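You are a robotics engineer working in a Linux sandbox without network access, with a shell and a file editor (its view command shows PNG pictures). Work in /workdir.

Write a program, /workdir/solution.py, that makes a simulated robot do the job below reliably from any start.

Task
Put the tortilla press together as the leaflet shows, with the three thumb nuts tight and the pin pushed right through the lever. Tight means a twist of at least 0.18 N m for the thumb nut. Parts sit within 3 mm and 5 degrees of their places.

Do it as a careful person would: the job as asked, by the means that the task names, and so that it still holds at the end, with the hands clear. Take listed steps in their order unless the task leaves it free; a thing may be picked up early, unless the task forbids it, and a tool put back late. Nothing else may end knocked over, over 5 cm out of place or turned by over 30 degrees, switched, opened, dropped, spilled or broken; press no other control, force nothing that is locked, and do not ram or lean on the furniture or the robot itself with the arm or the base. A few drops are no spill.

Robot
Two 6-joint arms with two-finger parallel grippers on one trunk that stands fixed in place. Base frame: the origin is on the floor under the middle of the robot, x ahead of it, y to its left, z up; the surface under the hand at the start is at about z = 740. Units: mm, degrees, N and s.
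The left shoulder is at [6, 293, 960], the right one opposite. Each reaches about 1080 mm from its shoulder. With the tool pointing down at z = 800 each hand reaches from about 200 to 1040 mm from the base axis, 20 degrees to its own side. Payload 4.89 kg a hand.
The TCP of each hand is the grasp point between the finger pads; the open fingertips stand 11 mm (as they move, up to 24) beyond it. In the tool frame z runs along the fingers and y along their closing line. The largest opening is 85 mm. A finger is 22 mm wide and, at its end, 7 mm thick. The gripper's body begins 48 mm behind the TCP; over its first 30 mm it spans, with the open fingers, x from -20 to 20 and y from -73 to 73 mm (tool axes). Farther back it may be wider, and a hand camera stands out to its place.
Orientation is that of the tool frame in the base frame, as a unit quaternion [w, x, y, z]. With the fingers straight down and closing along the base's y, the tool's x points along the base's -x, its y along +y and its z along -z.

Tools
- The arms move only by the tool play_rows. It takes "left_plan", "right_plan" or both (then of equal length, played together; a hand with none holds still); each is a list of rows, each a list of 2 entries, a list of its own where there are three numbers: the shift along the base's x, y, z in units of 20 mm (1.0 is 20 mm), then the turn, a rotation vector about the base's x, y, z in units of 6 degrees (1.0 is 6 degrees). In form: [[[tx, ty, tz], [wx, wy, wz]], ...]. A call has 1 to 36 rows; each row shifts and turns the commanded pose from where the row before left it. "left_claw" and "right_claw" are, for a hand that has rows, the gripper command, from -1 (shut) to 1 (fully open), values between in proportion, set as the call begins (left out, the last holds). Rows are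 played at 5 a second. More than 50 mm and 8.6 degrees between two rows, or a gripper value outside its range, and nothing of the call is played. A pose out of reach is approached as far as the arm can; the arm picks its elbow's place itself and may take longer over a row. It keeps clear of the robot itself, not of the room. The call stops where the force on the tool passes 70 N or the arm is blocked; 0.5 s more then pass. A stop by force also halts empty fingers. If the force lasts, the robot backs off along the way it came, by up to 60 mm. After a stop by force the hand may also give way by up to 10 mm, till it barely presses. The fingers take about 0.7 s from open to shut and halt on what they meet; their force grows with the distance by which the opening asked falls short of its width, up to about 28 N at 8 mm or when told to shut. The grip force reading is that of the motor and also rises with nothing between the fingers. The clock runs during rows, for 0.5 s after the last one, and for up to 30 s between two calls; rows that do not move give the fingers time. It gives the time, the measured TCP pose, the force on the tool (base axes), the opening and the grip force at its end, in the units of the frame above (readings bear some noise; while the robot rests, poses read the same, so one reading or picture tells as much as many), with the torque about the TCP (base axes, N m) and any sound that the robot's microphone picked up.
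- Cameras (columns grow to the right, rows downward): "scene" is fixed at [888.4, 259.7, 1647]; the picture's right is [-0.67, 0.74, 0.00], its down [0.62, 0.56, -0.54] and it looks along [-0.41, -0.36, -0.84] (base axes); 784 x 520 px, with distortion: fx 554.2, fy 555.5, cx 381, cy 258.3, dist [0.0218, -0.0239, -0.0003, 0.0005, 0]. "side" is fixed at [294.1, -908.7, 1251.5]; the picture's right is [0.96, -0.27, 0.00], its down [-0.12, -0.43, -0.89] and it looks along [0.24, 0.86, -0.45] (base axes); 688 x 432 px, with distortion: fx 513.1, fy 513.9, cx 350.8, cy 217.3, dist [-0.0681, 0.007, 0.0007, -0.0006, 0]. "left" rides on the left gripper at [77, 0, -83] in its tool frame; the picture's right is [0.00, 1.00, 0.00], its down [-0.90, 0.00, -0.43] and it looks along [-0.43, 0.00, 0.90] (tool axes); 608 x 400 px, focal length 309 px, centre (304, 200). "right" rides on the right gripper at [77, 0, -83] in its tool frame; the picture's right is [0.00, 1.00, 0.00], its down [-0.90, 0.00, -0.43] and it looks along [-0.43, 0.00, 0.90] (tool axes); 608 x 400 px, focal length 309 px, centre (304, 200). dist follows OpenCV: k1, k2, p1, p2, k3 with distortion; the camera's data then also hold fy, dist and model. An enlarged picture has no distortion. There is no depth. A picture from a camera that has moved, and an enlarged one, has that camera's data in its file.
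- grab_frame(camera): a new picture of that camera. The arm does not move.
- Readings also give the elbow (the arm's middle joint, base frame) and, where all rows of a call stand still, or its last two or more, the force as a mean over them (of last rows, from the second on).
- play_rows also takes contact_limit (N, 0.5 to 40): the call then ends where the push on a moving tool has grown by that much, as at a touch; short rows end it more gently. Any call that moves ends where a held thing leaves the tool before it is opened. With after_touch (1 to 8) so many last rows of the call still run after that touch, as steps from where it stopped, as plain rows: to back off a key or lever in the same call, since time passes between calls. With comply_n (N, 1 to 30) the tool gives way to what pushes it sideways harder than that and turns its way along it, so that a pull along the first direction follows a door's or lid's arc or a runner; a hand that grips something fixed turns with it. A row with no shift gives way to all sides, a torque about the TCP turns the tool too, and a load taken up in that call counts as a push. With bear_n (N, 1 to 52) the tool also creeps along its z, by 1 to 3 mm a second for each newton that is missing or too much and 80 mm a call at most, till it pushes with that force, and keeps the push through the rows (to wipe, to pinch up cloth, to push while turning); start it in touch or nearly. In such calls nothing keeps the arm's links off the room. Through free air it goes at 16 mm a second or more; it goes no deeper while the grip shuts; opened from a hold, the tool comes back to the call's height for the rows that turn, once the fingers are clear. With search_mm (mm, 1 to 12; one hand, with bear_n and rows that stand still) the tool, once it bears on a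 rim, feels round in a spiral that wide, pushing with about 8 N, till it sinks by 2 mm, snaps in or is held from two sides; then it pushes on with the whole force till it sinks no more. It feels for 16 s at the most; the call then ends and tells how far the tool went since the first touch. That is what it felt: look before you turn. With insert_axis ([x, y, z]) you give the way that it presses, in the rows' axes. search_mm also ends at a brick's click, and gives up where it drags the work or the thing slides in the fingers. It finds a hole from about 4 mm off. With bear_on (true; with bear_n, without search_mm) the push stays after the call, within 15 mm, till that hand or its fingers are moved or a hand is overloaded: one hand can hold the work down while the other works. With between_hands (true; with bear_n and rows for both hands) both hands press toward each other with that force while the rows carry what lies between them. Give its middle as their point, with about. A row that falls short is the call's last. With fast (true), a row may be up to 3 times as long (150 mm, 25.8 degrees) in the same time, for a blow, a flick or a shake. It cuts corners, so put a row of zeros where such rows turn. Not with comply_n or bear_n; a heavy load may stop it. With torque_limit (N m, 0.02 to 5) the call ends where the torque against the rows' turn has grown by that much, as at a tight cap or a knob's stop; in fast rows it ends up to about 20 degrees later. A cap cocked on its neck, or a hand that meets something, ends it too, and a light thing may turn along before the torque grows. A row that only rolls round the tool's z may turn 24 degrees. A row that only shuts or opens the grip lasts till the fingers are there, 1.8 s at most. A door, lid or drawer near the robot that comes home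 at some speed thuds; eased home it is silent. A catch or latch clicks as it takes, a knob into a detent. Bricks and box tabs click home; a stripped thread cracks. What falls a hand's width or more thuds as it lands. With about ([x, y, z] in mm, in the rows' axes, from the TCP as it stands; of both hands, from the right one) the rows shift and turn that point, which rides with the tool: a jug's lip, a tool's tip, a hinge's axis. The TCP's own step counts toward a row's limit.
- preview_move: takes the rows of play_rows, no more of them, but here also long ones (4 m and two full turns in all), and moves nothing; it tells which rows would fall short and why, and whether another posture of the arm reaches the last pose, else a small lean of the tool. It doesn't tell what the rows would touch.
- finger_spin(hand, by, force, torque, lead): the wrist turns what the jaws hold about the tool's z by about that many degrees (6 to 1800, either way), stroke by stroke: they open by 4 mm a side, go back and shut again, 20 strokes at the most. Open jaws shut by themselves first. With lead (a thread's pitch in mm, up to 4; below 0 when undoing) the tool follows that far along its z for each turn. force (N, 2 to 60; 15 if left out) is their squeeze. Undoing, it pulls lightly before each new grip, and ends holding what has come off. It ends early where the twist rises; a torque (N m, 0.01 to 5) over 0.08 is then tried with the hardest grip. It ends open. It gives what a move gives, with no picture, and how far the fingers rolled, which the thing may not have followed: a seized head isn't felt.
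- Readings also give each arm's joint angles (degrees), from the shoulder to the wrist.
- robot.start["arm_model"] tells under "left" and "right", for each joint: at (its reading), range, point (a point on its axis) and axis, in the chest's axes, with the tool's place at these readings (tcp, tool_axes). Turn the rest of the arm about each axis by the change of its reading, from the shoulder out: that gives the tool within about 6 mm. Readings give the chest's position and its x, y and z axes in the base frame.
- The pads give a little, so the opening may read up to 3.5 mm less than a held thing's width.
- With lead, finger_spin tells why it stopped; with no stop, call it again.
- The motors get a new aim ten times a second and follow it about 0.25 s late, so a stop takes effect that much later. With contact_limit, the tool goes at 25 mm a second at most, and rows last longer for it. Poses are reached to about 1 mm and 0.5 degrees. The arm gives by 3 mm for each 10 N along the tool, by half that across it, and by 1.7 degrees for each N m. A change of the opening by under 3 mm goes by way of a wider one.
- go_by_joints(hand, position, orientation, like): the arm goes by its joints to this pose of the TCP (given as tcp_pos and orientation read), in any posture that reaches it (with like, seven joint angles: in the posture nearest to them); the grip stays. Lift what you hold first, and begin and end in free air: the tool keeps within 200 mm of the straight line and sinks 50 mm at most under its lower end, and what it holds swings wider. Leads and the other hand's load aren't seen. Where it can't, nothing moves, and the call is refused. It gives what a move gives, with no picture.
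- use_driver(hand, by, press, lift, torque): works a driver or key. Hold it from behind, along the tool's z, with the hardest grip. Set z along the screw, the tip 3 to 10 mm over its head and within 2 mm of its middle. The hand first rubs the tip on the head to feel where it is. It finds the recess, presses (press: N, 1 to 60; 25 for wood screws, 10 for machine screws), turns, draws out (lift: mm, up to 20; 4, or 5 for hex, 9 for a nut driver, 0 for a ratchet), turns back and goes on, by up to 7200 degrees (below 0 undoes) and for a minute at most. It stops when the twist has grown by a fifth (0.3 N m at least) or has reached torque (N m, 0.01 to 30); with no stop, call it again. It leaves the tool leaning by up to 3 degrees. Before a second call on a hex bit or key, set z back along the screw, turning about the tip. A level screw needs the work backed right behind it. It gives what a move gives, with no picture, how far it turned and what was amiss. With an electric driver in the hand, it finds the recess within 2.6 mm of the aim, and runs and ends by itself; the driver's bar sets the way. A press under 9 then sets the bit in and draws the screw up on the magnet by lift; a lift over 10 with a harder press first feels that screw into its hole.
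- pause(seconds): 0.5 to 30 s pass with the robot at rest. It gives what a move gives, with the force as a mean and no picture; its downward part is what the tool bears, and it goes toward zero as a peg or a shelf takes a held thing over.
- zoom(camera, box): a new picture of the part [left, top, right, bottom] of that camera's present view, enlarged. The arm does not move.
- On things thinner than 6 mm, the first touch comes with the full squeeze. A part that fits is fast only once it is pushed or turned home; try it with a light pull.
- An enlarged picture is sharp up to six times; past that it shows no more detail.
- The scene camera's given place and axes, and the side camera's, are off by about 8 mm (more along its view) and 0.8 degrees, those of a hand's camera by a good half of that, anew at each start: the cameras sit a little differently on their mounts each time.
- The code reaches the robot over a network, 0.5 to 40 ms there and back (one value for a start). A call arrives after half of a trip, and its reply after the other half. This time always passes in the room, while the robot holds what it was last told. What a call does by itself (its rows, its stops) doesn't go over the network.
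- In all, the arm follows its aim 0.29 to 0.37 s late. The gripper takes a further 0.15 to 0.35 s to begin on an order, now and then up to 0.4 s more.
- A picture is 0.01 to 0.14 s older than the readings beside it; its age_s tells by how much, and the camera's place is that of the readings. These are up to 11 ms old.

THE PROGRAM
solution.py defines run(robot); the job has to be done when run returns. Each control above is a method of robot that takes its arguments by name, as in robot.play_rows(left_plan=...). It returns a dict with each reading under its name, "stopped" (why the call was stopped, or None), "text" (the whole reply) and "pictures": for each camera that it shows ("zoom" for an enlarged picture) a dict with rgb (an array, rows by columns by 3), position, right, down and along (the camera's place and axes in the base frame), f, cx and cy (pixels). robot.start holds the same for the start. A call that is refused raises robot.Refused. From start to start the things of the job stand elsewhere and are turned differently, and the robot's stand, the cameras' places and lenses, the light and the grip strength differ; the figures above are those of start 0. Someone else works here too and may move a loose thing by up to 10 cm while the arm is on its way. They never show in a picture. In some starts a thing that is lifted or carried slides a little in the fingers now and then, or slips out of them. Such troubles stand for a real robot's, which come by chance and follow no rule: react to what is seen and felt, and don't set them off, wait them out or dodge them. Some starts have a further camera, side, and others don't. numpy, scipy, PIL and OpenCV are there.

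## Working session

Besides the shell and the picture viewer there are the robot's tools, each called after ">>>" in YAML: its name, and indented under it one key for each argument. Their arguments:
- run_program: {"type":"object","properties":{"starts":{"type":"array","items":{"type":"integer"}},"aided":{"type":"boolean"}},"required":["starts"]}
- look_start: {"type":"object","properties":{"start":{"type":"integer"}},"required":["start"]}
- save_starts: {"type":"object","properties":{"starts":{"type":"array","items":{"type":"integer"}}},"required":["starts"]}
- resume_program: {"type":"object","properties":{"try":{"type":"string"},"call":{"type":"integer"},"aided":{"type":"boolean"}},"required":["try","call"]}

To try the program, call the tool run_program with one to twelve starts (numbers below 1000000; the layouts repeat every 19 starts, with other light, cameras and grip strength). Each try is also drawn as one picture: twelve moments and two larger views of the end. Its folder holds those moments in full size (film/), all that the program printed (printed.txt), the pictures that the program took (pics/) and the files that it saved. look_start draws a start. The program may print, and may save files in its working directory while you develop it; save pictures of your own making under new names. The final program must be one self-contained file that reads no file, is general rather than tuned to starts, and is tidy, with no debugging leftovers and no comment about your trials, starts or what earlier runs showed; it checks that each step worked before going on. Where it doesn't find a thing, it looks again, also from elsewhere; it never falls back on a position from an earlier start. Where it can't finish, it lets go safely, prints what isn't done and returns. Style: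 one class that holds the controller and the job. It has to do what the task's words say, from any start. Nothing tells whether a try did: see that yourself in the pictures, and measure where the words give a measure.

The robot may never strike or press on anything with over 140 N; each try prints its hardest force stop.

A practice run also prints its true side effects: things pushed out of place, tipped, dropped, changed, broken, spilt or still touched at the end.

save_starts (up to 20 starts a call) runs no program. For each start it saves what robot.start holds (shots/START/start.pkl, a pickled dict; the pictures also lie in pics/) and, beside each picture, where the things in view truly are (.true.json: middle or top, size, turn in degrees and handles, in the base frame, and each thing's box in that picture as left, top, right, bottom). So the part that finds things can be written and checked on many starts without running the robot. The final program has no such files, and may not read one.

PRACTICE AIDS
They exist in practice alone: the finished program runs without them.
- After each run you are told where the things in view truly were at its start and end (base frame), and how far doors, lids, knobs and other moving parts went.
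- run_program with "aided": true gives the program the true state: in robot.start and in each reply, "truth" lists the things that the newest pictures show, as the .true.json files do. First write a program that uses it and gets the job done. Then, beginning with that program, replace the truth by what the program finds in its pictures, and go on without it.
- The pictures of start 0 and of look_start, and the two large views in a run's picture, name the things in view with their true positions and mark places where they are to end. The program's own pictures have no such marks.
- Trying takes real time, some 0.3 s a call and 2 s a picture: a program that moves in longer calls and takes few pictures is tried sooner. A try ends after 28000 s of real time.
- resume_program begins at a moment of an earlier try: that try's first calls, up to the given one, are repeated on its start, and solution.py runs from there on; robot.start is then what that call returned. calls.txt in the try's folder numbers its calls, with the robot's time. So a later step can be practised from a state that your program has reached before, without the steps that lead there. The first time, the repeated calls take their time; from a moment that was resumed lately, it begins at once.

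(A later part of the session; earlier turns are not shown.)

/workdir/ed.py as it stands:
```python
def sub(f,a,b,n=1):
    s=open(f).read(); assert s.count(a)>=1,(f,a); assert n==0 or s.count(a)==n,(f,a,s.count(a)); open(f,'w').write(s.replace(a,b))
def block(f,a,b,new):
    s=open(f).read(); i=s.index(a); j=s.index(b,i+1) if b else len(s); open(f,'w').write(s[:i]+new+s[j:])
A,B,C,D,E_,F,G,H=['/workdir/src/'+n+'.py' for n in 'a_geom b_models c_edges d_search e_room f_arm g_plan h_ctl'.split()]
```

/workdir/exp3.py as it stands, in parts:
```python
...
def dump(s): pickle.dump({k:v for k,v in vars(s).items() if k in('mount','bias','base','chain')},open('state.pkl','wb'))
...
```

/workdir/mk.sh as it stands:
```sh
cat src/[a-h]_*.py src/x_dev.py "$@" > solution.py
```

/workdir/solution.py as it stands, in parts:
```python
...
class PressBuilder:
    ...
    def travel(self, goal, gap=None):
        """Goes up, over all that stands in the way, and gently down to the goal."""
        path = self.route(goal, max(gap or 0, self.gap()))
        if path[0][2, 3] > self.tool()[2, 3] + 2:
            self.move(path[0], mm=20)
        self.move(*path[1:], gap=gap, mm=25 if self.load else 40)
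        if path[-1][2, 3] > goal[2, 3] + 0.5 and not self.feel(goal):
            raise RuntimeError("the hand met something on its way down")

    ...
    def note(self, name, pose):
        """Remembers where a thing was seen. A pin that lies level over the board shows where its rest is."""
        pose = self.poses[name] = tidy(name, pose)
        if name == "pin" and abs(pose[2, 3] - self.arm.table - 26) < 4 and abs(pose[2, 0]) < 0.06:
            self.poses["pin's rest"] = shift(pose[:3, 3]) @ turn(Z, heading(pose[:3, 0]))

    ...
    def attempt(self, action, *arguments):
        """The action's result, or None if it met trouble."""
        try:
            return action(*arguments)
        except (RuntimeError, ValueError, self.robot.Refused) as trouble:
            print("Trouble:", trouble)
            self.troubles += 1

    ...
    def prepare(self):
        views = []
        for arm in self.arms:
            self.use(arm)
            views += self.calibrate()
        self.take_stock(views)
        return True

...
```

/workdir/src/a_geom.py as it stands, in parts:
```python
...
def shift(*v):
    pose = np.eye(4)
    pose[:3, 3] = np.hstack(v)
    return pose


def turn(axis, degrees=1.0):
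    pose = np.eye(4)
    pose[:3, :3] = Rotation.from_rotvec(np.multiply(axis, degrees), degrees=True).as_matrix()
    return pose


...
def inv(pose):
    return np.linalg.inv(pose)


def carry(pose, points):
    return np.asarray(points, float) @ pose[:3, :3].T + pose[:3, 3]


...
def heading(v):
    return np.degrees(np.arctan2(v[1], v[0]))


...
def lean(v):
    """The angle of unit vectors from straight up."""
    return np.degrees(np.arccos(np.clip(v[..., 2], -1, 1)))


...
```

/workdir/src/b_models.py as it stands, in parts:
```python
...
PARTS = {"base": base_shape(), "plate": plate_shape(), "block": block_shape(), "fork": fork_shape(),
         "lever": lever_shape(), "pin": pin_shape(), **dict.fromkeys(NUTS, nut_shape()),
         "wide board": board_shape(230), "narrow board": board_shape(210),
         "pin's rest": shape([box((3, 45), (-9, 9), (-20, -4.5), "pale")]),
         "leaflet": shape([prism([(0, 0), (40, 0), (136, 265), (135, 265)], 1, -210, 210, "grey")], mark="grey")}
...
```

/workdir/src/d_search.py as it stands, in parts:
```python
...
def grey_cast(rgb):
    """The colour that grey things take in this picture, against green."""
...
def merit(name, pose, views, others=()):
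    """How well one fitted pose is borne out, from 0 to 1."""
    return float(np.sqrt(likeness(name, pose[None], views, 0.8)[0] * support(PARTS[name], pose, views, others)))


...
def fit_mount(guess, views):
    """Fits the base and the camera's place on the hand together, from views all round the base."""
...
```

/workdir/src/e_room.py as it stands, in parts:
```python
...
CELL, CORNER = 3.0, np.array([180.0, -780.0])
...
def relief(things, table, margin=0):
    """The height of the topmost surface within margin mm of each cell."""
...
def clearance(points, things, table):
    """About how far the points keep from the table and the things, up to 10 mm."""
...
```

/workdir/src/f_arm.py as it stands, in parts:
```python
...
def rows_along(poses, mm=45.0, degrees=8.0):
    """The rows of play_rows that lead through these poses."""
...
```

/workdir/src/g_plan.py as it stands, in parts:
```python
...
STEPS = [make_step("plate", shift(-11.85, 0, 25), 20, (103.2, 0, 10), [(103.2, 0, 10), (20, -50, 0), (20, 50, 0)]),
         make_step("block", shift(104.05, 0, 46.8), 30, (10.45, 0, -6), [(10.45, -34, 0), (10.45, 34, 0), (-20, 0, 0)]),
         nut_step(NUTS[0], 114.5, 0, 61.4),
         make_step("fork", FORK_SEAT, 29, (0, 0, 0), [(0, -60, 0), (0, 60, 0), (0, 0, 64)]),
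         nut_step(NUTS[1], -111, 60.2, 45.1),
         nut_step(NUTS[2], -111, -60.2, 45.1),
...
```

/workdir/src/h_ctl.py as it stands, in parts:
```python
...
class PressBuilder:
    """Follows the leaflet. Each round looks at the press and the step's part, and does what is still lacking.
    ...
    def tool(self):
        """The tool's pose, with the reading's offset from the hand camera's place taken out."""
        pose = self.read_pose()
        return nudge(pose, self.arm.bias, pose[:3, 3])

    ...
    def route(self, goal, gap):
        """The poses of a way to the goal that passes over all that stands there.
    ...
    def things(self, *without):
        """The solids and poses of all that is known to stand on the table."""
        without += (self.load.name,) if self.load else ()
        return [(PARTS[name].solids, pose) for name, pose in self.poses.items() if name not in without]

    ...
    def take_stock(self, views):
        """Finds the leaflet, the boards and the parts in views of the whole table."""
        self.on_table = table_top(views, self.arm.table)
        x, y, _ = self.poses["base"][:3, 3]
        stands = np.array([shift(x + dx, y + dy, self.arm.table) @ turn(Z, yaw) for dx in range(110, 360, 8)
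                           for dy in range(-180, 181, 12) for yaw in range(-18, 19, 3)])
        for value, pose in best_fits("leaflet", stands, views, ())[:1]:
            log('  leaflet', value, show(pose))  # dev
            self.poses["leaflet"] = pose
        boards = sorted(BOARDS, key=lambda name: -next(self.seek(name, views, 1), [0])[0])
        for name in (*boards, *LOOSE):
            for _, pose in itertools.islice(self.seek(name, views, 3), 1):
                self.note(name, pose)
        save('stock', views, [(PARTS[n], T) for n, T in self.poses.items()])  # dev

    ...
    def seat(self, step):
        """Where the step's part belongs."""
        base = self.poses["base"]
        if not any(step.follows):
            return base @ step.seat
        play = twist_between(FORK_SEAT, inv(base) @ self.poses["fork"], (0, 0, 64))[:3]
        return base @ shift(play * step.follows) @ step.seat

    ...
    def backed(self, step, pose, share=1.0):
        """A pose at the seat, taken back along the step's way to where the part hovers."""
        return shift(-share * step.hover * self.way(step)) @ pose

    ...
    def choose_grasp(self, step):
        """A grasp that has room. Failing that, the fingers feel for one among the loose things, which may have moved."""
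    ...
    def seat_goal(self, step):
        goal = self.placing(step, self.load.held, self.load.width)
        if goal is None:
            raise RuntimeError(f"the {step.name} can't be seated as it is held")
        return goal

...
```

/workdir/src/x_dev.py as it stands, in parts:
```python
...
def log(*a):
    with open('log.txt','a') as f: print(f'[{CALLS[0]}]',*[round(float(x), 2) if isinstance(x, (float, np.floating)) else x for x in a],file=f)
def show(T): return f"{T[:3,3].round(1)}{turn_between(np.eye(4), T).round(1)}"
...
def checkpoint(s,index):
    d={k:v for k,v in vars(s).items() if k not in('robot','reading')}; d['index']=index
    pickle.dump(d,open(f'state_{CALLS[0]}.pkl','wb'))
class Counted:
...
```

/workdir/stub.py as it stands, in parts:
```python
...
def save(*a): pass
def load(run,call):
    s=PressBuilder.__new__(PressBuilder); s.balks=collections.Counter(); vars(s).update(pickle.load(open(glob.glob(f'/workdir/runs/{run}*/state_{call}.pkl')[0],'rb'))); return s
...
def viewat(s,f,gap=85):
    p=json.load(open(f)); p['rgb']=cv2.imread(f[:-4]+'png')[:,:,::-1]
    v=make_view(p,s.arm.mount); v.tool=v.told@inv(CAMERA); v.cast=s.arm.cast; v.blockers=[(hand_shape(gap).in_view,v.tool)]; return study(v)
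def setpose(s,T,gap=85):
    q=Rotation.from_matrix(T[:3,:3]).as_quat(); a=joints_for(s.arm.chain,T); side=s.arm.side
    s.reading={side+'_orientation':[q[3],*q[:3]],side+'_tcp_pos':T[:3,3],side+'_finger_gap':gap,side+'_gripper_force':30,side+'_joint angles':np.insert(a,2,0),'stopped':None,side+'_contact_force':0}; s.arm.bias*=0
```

View /workdir/runs/032_start96/film.png

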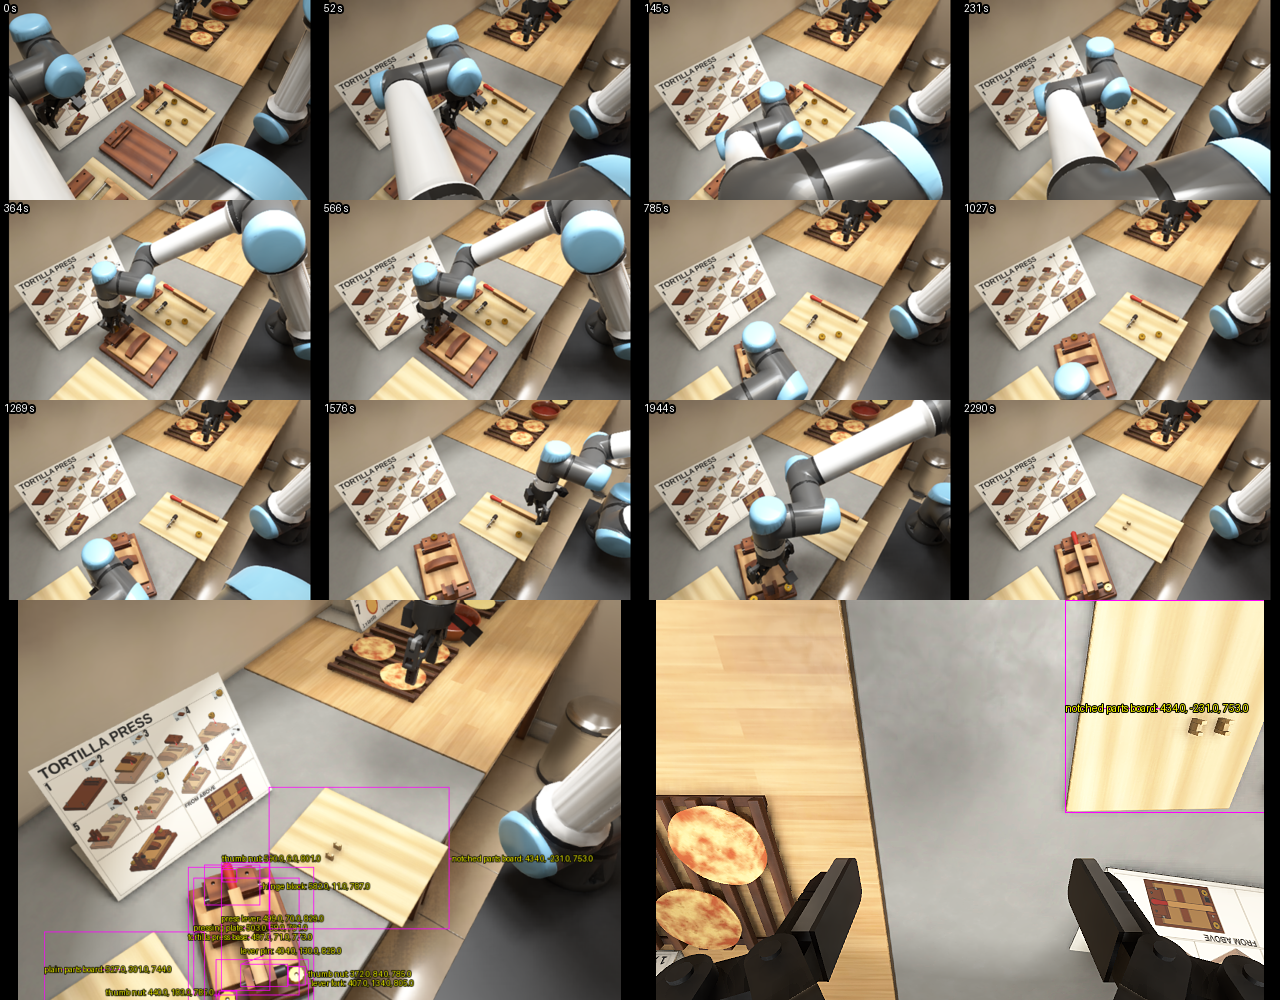

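View /workdir/runs/032_start93/film.png

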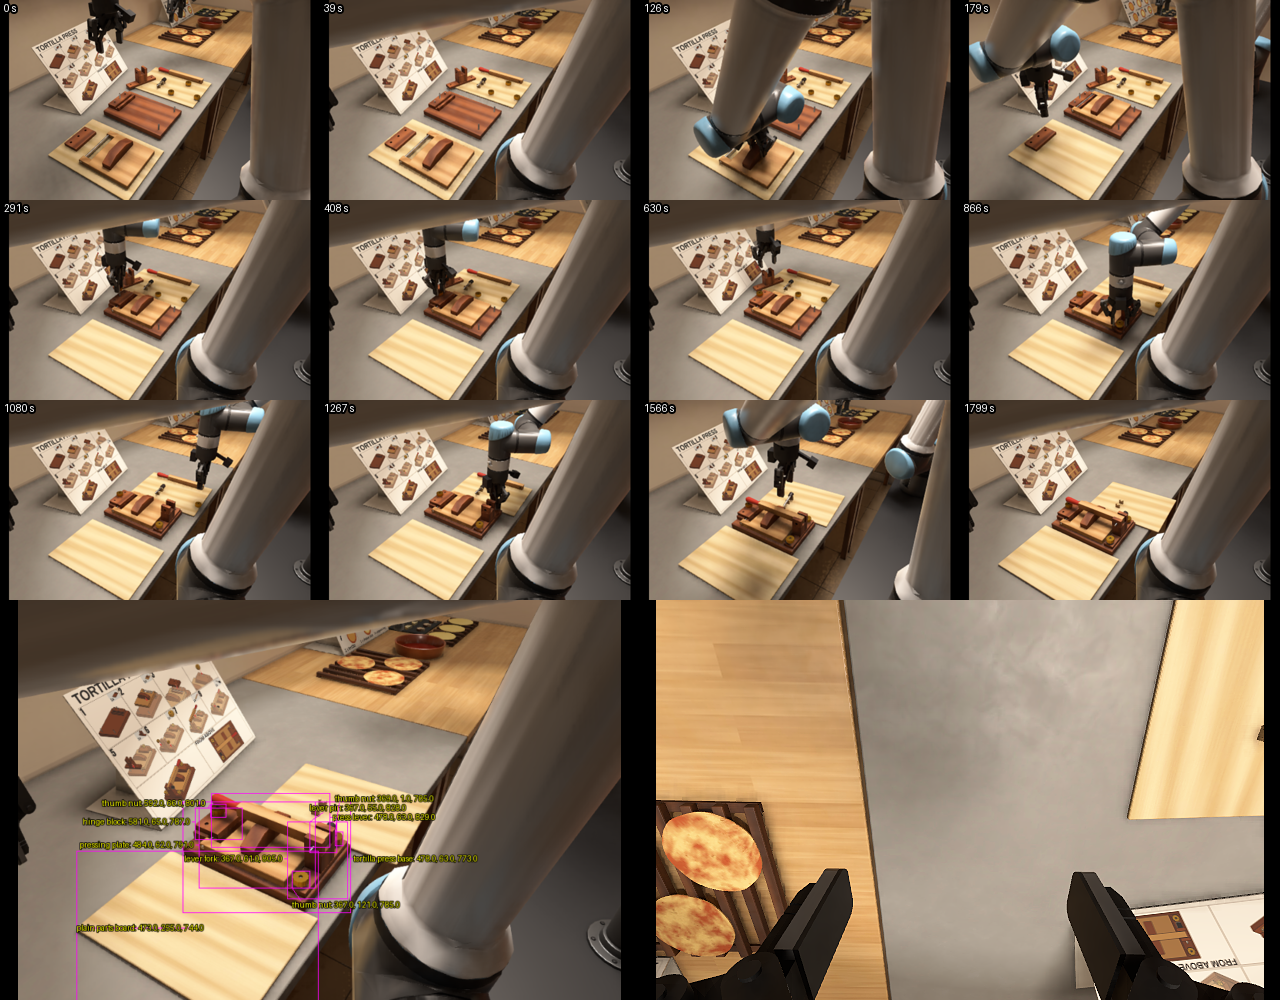

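```bash
cd /workdir && cat stub.py; echo ------; cat ds.py | head -60; echo -----; cat t33.py; echo; diff <(cat runs/031_start83/solution.py | grep -v "# dev$") runs/032_start94/solution.py | head -150
```

```text
import os; os.environ["OMP_NUM_THREADS"]=os.environ["OPENBLAS_NUM_THREADS"]="1"
import glob,json,pickle,sys,time
src=open('/workdir/solution.py').read(); exec(compile(src,'/workdir/solution.py','exec'))
def log(*a): print(*[round(float(x), 2) if isinstance(x, (float, np.floating)) else x for x in a])
def save(*a): pass
def load(run,call):
    s=PressBuilder.__new__(PressBuilder); s.balks=collections.Counter(); vars(s).update(pickle.load(open(glob.glob(f'/workdir/runs/{run}*/state_{call}.pkl')[0],'rb'))); return s
def pics(run):
    """call number -> json path, for grab_frame/zoom calls"""
    d=glob.glob(f'/workdir/runs/{run}*')[0]
    calls=[int(l.split()[0]) for l in open(d+'/calls.txt') if l.split()[0].isdigit() and l.split()[-1] in('zoom','grab_frame')]
    fs=[f for f in sorted(glob.glob(d+'/pics/*.json')) if not os.path.basename(f).startswith('000')]
    return dict(zip(calls,fs))
def viewat(s,f,gap=85):
    p=json.load(open(f)); p['rgb']=cv2.imread(f[:-4]+'png')[:,:,::-1]
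    v=make_view(p,s.arm.mount); v.tool=v.told@inv(CAMERA); v.cast=s.arm.cast; v.blockers=[(hand_shape(gap).in_view,v.tool)]; return study(v)
def setpose(s,T,gap=85):
    q=Rotation.from_matrix(T[:3,:3]).as_quat(); a=joints_for(s.arm.chain,T); side=s.arm.side
    s.reading={side+'_orientation':[q[3],*q[:3]],side+'_tcp_pos':T[:3,3],side+'_finger_gap':gap,side+'_gripper_force':30,side+'_joint angles':np.insert(a,2,0),'stopped':None,side+'_contact_force':0}; s.arm.bias*=0
------
exec(open('stub.py').read())
import re
def parse(txt):
    a,b=re.findall(r'\[([-\d\. ]+)\]',txt)[:2]; return shift(np.array(a.split(),float))@turn(np.array(b.split(),float))
def dataset(key,pat='025'):
    out=[]
    for d in sorted(glob.glob(f'/workdir/runs/{pat}*')):
        run=os.path.basename(d); P=pics(run); s=load(run,min(int(f.split('_')[-1][:-4]) for f in glob.glob(d+'/state_*')))
        L=open(d+'/log.txt').read().split('\n'); last=None
        for l in L:
            m=re.match(r'\[(\d+)\]\s+(find|before) (.*?) [\[\d]',l)
            if not m or key not in m[3]: continue
            k=int(m[1])
            if m[2]=='find': last=(k,parse(l[m.end()-1:]))
            elif last and k-last[0]<6 and last[1][2,3]<775:
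                ks=[c for c in P if c<=last[0]][-2:]+[k]; best=None
                for arm in s.arms:
                    s.arm=arm; vs=[viewat(s,P[c],g) for c,g in zip(ks,(85,85,PARTS[m[3]].grips[0][2]+12))]
                    v=support(PARTS[m[3]],last[1],vs[:2])
                    if best is None or v>best[0]: best=(v,vs)
                for v in best[1]: del v.paints,v.edges
                out.append((last[1],best[1]))
    return out
def optimise(make,p,data,steps=(0.4,0.2,0.1)):
    w=stiffness([3]*6); poses=[T for T,_ in data]
    def score(p):
        M=make(**p); Ts=[fit(M,T,vs,(1.5,1),w) for T,(_,vs) in zip(poses,data)]
        return np.mean([support(M,T,vs) for T,(_,vs) in zip(Ts,data)]),Ts
    best,poses=score(p); print(best,flush=True)
    for st in steps:
        for k in p:
            for d in (st,-st):
                while True:
                    q={**p,k:round(p[k]+d,2)}; v,Ts=score(q)
                    if v>best+1e-4: best,p,poses=v,q,Ts
                    else: break
        print(round(best,3),p,flush=True)
    M=make(**p)
    for T,(_,vs) in zip(poses,data): print(show(T),'2v',twist_between(T,fit(M,T,vs[:2],(1.5,1,1),w),M.middle).round(1),'1v',twist_between(T,fit(M,T,vs[2:],(1.5,1,1),w),M.middle).round(1))
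    return p
-----
exec(open('ds.py').read())
ims=[]
for run in ('029_start79','029_start73','029_start84'):
    d=glob.glob(f'runs/{run}*')[0]; seen=set(); im=None
    for st in sorted(int(f.split('_')[-1][:-4]) for f in glob.glob(d+'/state_*')):
        s=load(run,st)
        if s.index in seen or s.index>7: continue
        seen.add(s.index); step=STEPS[s.index]; name=step.name; s.arm=s.arm_for(step,s.poses[name]); g=s.choose_grasp(step)
        if g is None or s.placing(step,inv(g.tool),g.width) is None: print(name,'no'); continue
        setpose(s,shift(0,0,20)@s.poses[name]@g.tool,g.width); s.load=SimpleNamespace(name=name,width=g.width,held=inv(g.tool))
        t=time.time(); path=s.route(s.backed(step,s.seat_goal(step),1.15),g.width); t=time.time()-t
        low=[carry(p@s.load.held,PARTS[name].corners)[:,2].min()-s.arm.table for p in path]
        print(run[-2:],name,'t %.1f'%t,np.round(low).astype(int).tolist())
        if s.index in (2,4,5,7):
            h=relief(s.things(),740); im=cv2.cvtColor(np.clip((h-740)*2+60*s.on_table,0,255).astype(np.uint8),cv2.COLOR_GRAY2BGR)
            for p in path: r,c=cell(p[:3,3]); cv2.circle(im,(int(c),int(r)),1,(0,0,255),-1)
            ims.append(cv2.resize(im[:260,100:380],None,fx=1.2,fy=1.2))
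while len(ims)%4: ims.append(ims[0]*0)
cv2.imwrite('view/a.png',np.vstack([np.hstack(ims[i:i+4]) for i in range(0,len(ims),4)]))

0a1,5
> """Puts the tortilla press together: plate, hinge block and its nut, fork and its two nuts, lever, pin.
> 
> The parts are found by fitting their shapes to the hand cameras' pictures. Each step is looked at
> again after it has been done, and is repeated till it is seen to be right.
> """
743a749
> 
791a798
> 
808c815
<     turns = Rotation.from_rotvec(chain.axes * (angles - chain.at)[:, None], degrees=True).as_matrix()
---
>     rotations = Rotation.from_rotvec(chain.axes * (angles - chain.at)[:, None], degrees=True).as_matrix()
810c817
<     for rotation, point, axis in zip(turns, chain.points, chain.axes):
---
>     for rotation, point, axis in zip(rotations, chain.points, chain.axes):
863c870
< def step(name, seat, hover, lead, probes, way=-Z, within=2.5, follows=(0, 0, 0)):
---
> def make_step(name, seat, hover, lead, probes, way=-Z, within=2.5, follows=(0, 0, 0)):
878c885
<     return step(name, shift(x, y, tight + THREAD), 12, (0, 0, -8.5), [(0, 0, -8.5), (0, 0, 8.5)])
---
>     return make_step(name, shift(x, y, tight + THREAD), 12, (0, 0, -8.5), [(0, 0, -8.5), (0, 0, 8.5)])
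881,882c888,889
< STEPS = [step("plate", shift(-11.85, 0, 25), 20, (103.2, 0, 10), [(103.2, 0, 10), (20, -50, 0), (20, 50, 0)]),
<          step("block", shift(104.05, 0, 46.8), 30, (10.45, 0, -6), [(10.45, -34, 0), (10.45, 34, 0), (-20, 0, 0)]),
---
> STEPS = [make_step("plate", shift(-11.85, 0, 25), 20, (103.2, 0, 10), [(103.2, 0, 10), (20, -50, 0), (20, 50, 0)]),
>          make_step("block", shift(104.05, 0, 46.8), 30, (10.45, 0, -6), [(10.45, -34, 0), (10.45, 34, 0), (-20, 0, 0)]),
884c891
<          step("fork", FORK_SEAT, 29, (0, 0, 0), [(0, -60, 0), (0, 60, 0), (0, 0, 64)]),
---
>          make_step("fork", FORK_SEAT, 29, (0, 0, 0), [(0, -60, 0), (0, 60, 0), (0, 0, 64)]),
887,890c894,897
<          step("lever", shift(1, 0, 88.7), 32, (-112, 0, 0), [(-112, -10, 0), (-112, 10, 0), (0, 0, 0)],
<               within=2.0, follows=(0.5, 1, 0)),
<          step("pin", shift(-111, -24, 88.8) @ turn(Z, 90), 63, (55, 0, 0), [(0, 0, 0), (30, 0, 0)],
<               way=Y, within=1.8, follows=(1, 1, 0))]
---
>          make_step("lever", shift(1, 0, 88.7), 32, (-112, 0, 0), [(-112, -10, 0), (-112, 10, 0), (0, 0, 0)],
>                    within=2.0, follows=(0.5, 1, 0)),
>          make_step("pin", shift(-111, -24, 88.8) @ turn(Z, 90), 63, (55, 0, 0), [(0, 0, 0), (30, 0, 0)],
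>                    way=Y, within=1.8, follows=(1, 1, 0))]
952a960
> 
1132c1140
<         arm, box = self.arm, None
---
>         arm, crop = self.arm, None
1139,1141c1147,1149
<                 box = [int(v) for v in (*corner, *(corner + share * arm.size))]
<         reply = self.robot.zoom(camera=arm.side, box=box) if box else self.robot.grab_frame(camera=arm.side)
<         view = make_view(reply["pictures"]["zoom" if box else arm.side], arm.mount)
---
>                 crop = [int(v) for v in (*corner, *(corner + share * arm.size))]
>         reply = self.robot.zoom(camera=arm.side, box=crop) if crop else self.robot.grab_frame(camera=arm.side)
>         view = make_view(reply["pictures"]["zoom" if crop else arm.side], arm.mount)
1265c1273
<                 best, most, at = pose, value, (x, y, yaw)
---
>                 best, most = pose, value
1317c1325
<         for value, pose in best_fits("leaflet", stands, views, ())[:1]:
---
>         for _, pose in best_fits("leaflet", stands, views, ())[:1]:
1570c1578
<         for stroke in range(55):
---
>         for _ in range(55):
1640c1648
<         except (RuntimeError, self.robot.Refused) as trouble:
---
>         except (RuntimeError, ValueError, self.robot.Refused) as trouble:
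1665c1673
<     def assemble(self, index=0):
---
>     def assemble(self):
1672c1680
<         rounds = [0] * len(steps)
---
>         index, rounds = 0, [0] * len(steps)
1697,1727c1705
< import pickle, os, time, traceback
< np.set_printoptions(suppress=True, precision=2, linewidth=200)
< CALLS=[0]; T0=time.process_time()
< def log(*a):
<     with open('log.txt','a') as f: print(f'[{CALLS[0]}]',*[round(float(x), 2) if isinstance(x, (float, np.floating)) else x for x in a],file=f)
< def show(T): return f"{T[:3,3].round(1)}{turn_between(np.eye(4), T).round(1)}"
< def note(r): return [l[:160] for l in r['text'].split('\n') if l and not l.startswith(('left','right','chest','clock'))]
< def overlay(view,items,k=1):
<     im=np.ascontiguousarray(np.clip(view.rgb[:,:,::-1],0,255).astype(np.uint8))
<     for m,T in items:
<         p,t,l=visible_edges(m,carry(inv(T),view.pose[:3,3]))
<         for u in project(view,carry(T,p)):
<             if abs(u).max()<5000: cv2.circle(im,(int(round(u[0]*16)),int(round(u[1]*16))),12,(0,255,0),-1,cv2.LINE_AA,4)
<     return im
< COUNT=[0]
< def save(tag,views,items):
<     for v in views:
<         COUNT[0]+=1; cv2.imwrite(f'ov_{COUNT[0]:03d}_c{CALLS[0]}_{tag.replace(" ","_")}.jpg',overlay(v,items))
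< def checkpoint(s,index):
<     d={k:v for k,v in vars(s).items() if k not in('robot','reading')}; d['index']=index
<     pickle.dump(d,open(f'state_{CALLS[0]}.pkl','wb'))
< class Counted:
<     def __init__(s,r): s.r=r; s.start=r.start; s.Refused=r.Refused
<     def __getattr__(s,n):
<         def f(**k):
<             r=getattr(s.r,n)(**k); CALLS[0]+=1; return r
<         return f
< def restore(robot,run,call):
<     s=PressBuilder.__new__(PressBuilder); s.robot=Counted(robot); s.reading=robot.start; CALLS[0]=call
<     vars(s).update(pickle.load(open(f'/workdir/runs/{run}/state_{call}.pkl','rb')))
<     return s
---
> 
1729,1731c1707
<     try: PressBuilder(Counted(robot)).run()
<     except Exception: log('CRASH',traceback.format_exc()[-900:])
<     log('END cpu',time.process_time()-T0)
---
>     PressBuilder(robot).run()
```

```bash
cd /workdir && cat > t34.py <<'EOF'
exec(open('stub.py').read())
def pics(run):
    d=glob.glob(f'/workdir/runs/{run}*')[0]
    calls=[int(l.split()[0]) for l in open(d+'/calls.txt') if l.split()[0].isdigit() and l.split()[-1] in('zoom','grab_frame')]
    fs=sorted([f for f in glob.glob(d+'/pics/*.json') if not os.path.basename(f).startswith('000')],key=lambda f:int(os.path.basename(f).split('_')[0]))
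    return dict(zip(calls,fs))
run=sys.argv[1]; bx,by,yaw=map(float,sys.argv[2:5])
s=load('031_start83',46); s.poses={}; P=list(pics(run).values()); views=[]
for arm,fs in zip(s.arms,(P[:11],P[11:22])):
    s.arm=arm; arm.mount=np.eye(4); arm.cast=grey_cast(cv2.imread(f'runs/{run}/pics/000_{arm.side}.png')[:,:,::-1])
    print([os.path.basename(f) for f in fs])
    vs=[viewat(s,f) for f in fs]
    pose,mount=fit_mount(shift(bx,by,740)@turn(Z,yaw+90),vs[5:]); arm.mount=mount; arm.table=pose[2,3]; s.poses['base']=pose
    for v in vs[:5]: v.pose=v.told@mount
    views+=vs[:5]
s.take_stock(views)
for n,T in s.poses.items(): print(n,carry(T,PARTS[n].middle).round(),round(lean(T[:3,2])),round(heading(T[:3,0])),round(merit(n,T,views,s.things(n,"pin's rest")),2) if n!="pin's rest" else '')
pickle.dump(vars(s),open(f'st_{run}.pkl','wb'))
EOF
(python3 t34.py 032_start94 491 25 -94 > a94.out 2>&1 & python3 t34.py 032_start93 491 -15 -90 > a93.out 2>&1 & python3 t34.py 032_start96 499 -22 -91 > a96.out 2>&1 & wait); cat a94.out a93.out a96.out; nproc
```

```text
['004_right.json', '006_right.json', '008_right.json', '011_right.json', '013_right.json', '015_zoom.json', '018_zoom.json', '020_right.json', '023_right.json', '025_right.json', '028_zoom.json']
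['032_left.json', '034_left.json', '037_left.json', '039_left.json', '041_left.json', '044_zoom.json', '046_zoom.json', '049_left.json', '051_left.json', '054_left.json', '056_zoom.json']
base [491.  26. 774.] 0 -5 0.52
leaflet [793.  30. 874.] 0 -1 0.51
wide board [ 513. -224.  745.] 0 -179 0.53
narrow board [501. 270. 745.] 0 -180 0.48
plate [454. 271. 776.] 0 0 0.62
lever [ 450. -383.  757.] 3 -143 0.69
fork [ 666. -224.  788.] 0 83 0.72
block [616. 271. 755.] 2 1 0.7
first nut [ 465. -127.  757.] 0 -41 0.68
second nut [ 445. -238.  757.] 0 34 0.67
third nut [ 322. -204.  749.] 0 -3 0.57
pin [ 553. -185.  768.] 3 89 0.47
pin's rest [ 553. -180.  756.] 0 89 
['004_right.json', '006_right.json', '008_right.json', '011_right.json', '013_right.json', '015_zoom.json', '018_zoom.json', '020_right.json', '023_zoom.json', '025_right.json', '028_zoom.json']
['032_left.json', '034_left.json', '037_left.json', '039_left.json', '041_left.json', '044_zoom.json', '046_zoom.json', '049_left.json', '051_zoom.json', '054_left.json', '056_zoom.json']
base [490. -16. 774.] 0 1 0.53
leaflet [807. -72. 873.] 0 12 0.46
wide board [ 498. -276.  745.] 0 -179 0.51
narrow board [477. 214. 745.] 0 -178 0.44
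plate [431. 213. 775.] 1 1 0.51
lever [ 501. -365.  760.] 90 0 0.55
fork [ 631. -208.  789.] 1 -21 0.52
block [595. 217. 754.] 3 2 0.5
first nut [ 432. -313.  758.] 4 -39 0.5
second nut [ 465. -202.  757.] 17 114 0.47
third nut [ 349. -229.  758.] 0 -161 0.47
pin [882. 656. 776.] 16 40 0.45
['004_right.json', '006_right.json', '008_right.json', '011_right.json', '013_right.json', '015_zoom.json', '018_zoom.json', '020_right.json', '023_zoom.json', '025_right.json', '028_zoom.json']
['032_left.json', '034_left.json', '037_left.json', '039_left.json', '041_left.json', '044_zoom.json', '046_zoom.json', '049_left.json', '051_zoom.json', '054_left.json', '056_zoom.json']
base [499. -22. 774.] 0 -1 0.55
leaflet [793. -63. 874.] 0 -9 0.47
wide board [ 502. -284.  745.] 0 174 0.59
narrow board [476. 207. 745.] 0 178 0.55
plate [429. 208. 776.] 2 -2 0.62
lever [ 494. -371.  762.] 2 -6 0.69
fork [ 618. -270.  790.] 0 -5 0.75
block [590. 203. 756.] 2 -2 0.71
first nut [ 516. -321.  758.] 0 -18 0.69
second nut [ 419. -250.  758.] 0 -4 0.69
third nut [ 474. -205.  759.] 0 25 0.66
pin [ 547. -250.  763.] 12 76 0.43
2
```

```bash
cd /workdir && cat > t35.py <<'EOF'
exec(open('stub.py').read())
ims=[]
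for run,pinT in (('032_start94',(554,-186,-179)),('032_start93',(537,-237,-179)),('032_start96',(546,-250,174))):
    s=PressBuilder.__new__(PressBuilder); vars(s).update(pickle.load(open(f'st_{run}.pkl','rb')))
    for st in STEPS[:3]:
        s.poses[st.name]=s.seat(st); s.riding.add(st.name)
    step=STEPS[3]; name='fork'; s.arm=s.arms[0]; g=s.choose_grasp(step)
    setpose(s,shift(0,0,20)@s.poses[name]@g.tool,g.width); s.load=SimpleNamespace(name=name,width=g.width,held=inv(g.tool))
    path=s.route(s.backed(step,s.seat_goal(step),1.15),g.width)
    low=[carry(p@s.load.held,PARTS[name].corners)[:,2].min()-s.arm.table for p in path]
    print(run,g.width,show(s.tool()),len(rows_along([s.tool(),*path[1:]],25)),np.round(low).astype(int).tolist())
    print([round(clearance(carry(p@s.load.held,PARTS[name].outline),s.things(),740)) for p in path])
    h=relief(s.things(),740); im=cv2.cvtColor(np.clip((h-740)*2+60*s.on_table,0,255).astype(np.uint8),cv2.COLOR_GRAY2BGR)
    im=cv2.resize(im,None,fx=3,fy=3)
    for p in path:
        c=carry(p@s.load.held,[(-17,-76,0),(17,-76,0),(17,76,0),(-17,76,0)]); cv2.polylines(im,[((c[:,:2]-CORNER)[:,::-1]).astype(np.int32)],True,(0,0,255),1)
    ims.append(im[:700,300:950])
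cv2.imwrite('view/a.png',np.hstack(ims))
EOF
python3 t35.py; for r in 93 96; do grep -n "" runs/032_start$r/calls.txt | sed -n 235,275p | cut -d: -f2 | tr '\n' ';'; echo; done
```

```text
235 586.9 s play_rows;236 586.9 s zoom;237 591.1 s play_rows;238 591.1 s zoom;239 595.4 s play_rows;240 595.5 s zoom;241 599.5 s play_rows;242 599.5 s zoom;243 605.1 s play_rows;244 605.1 s zoom;245 609.4 s play_rows;246 609.4 s zoom;247 619.4 s play_rows;248 619.4 s zoom;249 623.5 s play_rows;250 623.5 s zoom;251 630.0 s play_rows;252 631.6 s play_rows;253 631.6 s zoom;254 634.5 s play_rows;255 636.1 s play_rows;256 637.9 s play_rows;257 638.0 s zoom;258 644.4 s play_rows;259 645.8 s play_rows;260 645.8 s zoom;261 646.5 s grab_frame;262 649.7 s play_rows;263 650.9 s play_rows;264 654.6 s play_rows;265 656.0 s play_rows;266 658.0 s play_rows;267 660.6 s play_rows;268 660.6 s zoom;269 664.9 s play_rows;270 664.9 s zoom;271 673.7 s play_rows;272 673.7 s zoom;273 677.8 s play_rows;274 677.8 s zoom;275 683.7 s play_rows;
235 576.5 s play_rows;236 576.5 s zoom;237 580.9 s play_rows;238 580.9 s zoom;239 585.0 s play_rows;240 585.1 s zoom;241 590.7 s play_rows;242 590.7 s zoom;243 595.1 s play_rows;244 595.1 s zoom;245 600.5 s play_rows;246 600.5 s zoom;247 604.6 s play_rows;248 604.6 s zoom;249 609.7 s play_rows;250 611.4 s play_rows;251 611.4 s zoom;252 614.3 s play_rows;253 615.6 s play_rows;254 617.5 s play_rows;255 619.4 s play_rows;256 619.4 s zoom;257 625.9 s play_rows;258 627.4 s play_rows;259 627.4 s zoom;260 628.1 s grab_frame;261 630.0 s zoom;262 632.4 s play_rows;263 635.9 s play_rows;264 637.2 s play_rows;265 638.2 s play_rows;266 639.6 s play_rows;267 641.5 s play_rows;268 643.2 s play_rows;269 648.1 s play_rows;270 652.0 s play_rows;271 652.0 s zoom;272 656.4 s play_rows;273 656.4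 s zoom;274 665.6 s play_rows;275 665.6 s grab_frame;Traceback (most recent call last):
  File "/workdir/t35.py", line 11, in <module>
    print(run,g.width,show(s.tool()),len(rows_along([s.tool(),*path[1:]],25)),np.round(low).astype(int).tolist())
                      ^^^^
NameError: name 'show' is not defined
```

View /workdir/view/a.png

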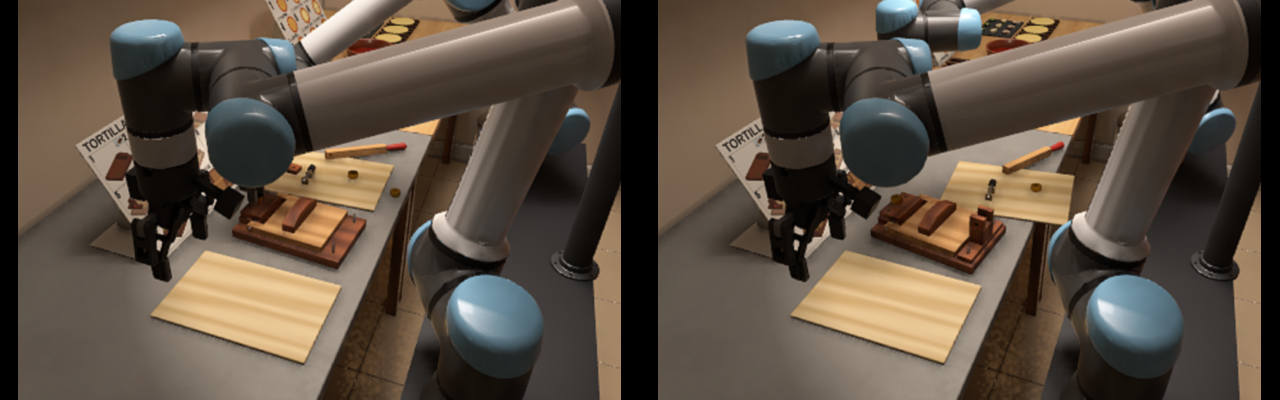

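```bash
cd /workdir && echo 'def show(T): return f"{T[:3,3].round(1)}{turn_between(np.eye(4), T).round(1)}"' >> stub.py && python3 t35.py
```

```text
032_start94 34 [ 665.9 -224.1  819.6][ 11.8 179.6   0. ] 27 [54, 55, 55, 55, 55, 55, 55, 55, 54, 54, 48, 47, 46, 43, 61, 61, 61, 61, 61, 67, 67, 67, 67, 67, 67, 67, 67]
[10, 10, 10, 10, 10, 10, 10, 10, 10, 10, 10, 10, 10, 10, 10, 10, 10, 10, 9, 10, 10, 10, 10, 10, 10, 10, 10]
032_start93 48 [ 630.5 -207.8  836.3][ 33.2 175.9   0.9] 22 [28, 24, 24, 24, 24, 39, 40, 44, 58, 58, 58, 59, 59, 59, 59, 65, 65, 65, 65, 65, 66, 66, 66]
[10, 10, 10, 10, 10, 10, 10, 10, 10, 10, 10, 10, 10, 10, 10, 10, 10, 10, 10, 10, 10, 10, 10]
032_start96 48 [ 617.7 -269.7  838. ][  8.5 179.8  -0. ] 24 [31, 52, 55, 55, 55, 55, 55, 55, 55, 53, 43, 60, 60, 60, 60, 60, 60, 66, 66, 66, 66, 66, 66, 66]
[10, 10, 10, 10, 10, 10, 10, 10, 10, 10, 10, 10, 10, 10, 10, 10, 10, 10, 10, 10, 10, 10, 10, 10]
```

View /workdir/view/a.png

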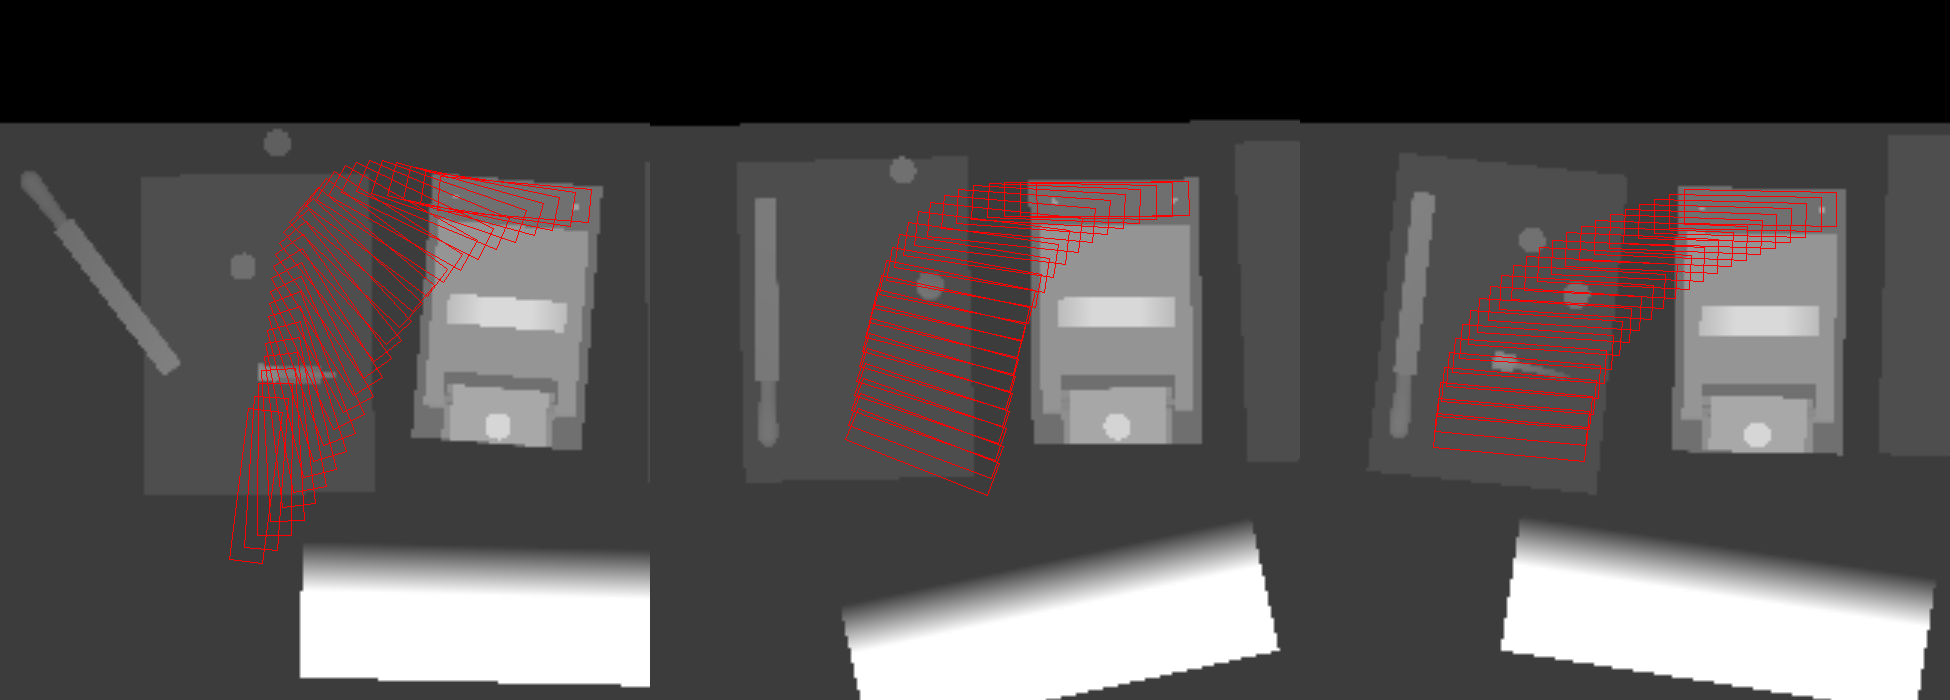

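```bash
cd /workdir && cp solution.py final_032.py && python3 - <<'EOF'
from ed import *
sub(H,'''        if path[0][2, 3] > self.tool()[2, 3] + 2:
''','''        if self.load: log('  route', self.load.name, [[*p[:2, 3].round().astype(int).tolist(), round(carry(p @ self.load.held, PARTS[self.load.name].corners)[:, 2].min() - self.arm.table)] for p in path[::2]])  # dev
        if path[0][2, 3] > self.tool()[2, 3] + 2:
''')
sub(H,'''        save('stock', views''','''        log('  stock', {n: carry(T, PARTS[n].middle).round().tolist() for n, T in self.poses.items()})  # dev
        save('stock', views''')
EOF
cat > main_part.py <<'EOF'
def run(robot):
    try:
        s=PressBuilder(Counted(robot)); s.prepare()
        for st in STEPS[:3]:
            for i in range(6):
                r=s.attempt(s.work,st)
                if r: s.done.add(st.name); break
                if r is None: s.attempt(s.empty_hand,st)
        checkpoint(s,3); s.attempt(s.work,STEPS[3]); log(note(s.reading))
    except Exception: log('CRASH',traceback.format_exc()[-900:])
EOF
sh mk.sh main_part.py; python3 -c "import solution"; python3 - <<'EOF'
import cv2, numpy as np,glob,os
ims=[]
for run,ks in (('032_start96',(251,256,259,260)),('032_start93',(253,257,260,261))):
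    d='runs/'+run
    calls=[int(l.split()[0]) for l in open(d+'/calls.txt') if l.split()[0].isdigit() and l.split()[-1] in('zoom','grab_frame')]
    fs=sorted([f for f in glob.glob(d+'/pics/*.png') if not os.path.basename(f).startswith('000')],key=lambda f:int(os.path.basename(f).split('_')[0]))
    P=dict(zip(calls,fs))
    for k in ks:
        im=cv2.resize(cv2.imread(P[k]),(456,300)); cv2.putText(im,f'{run[-2:]} {k}',(5,20),0,0.6,(0,255,0),2); ims.append(im)
cv2.imwrite('view/a.png',np.vstack([np.hstack(ims[i:i+4]) for i in range(0,8,4)]))
EOF
```

```text
(no output)
```

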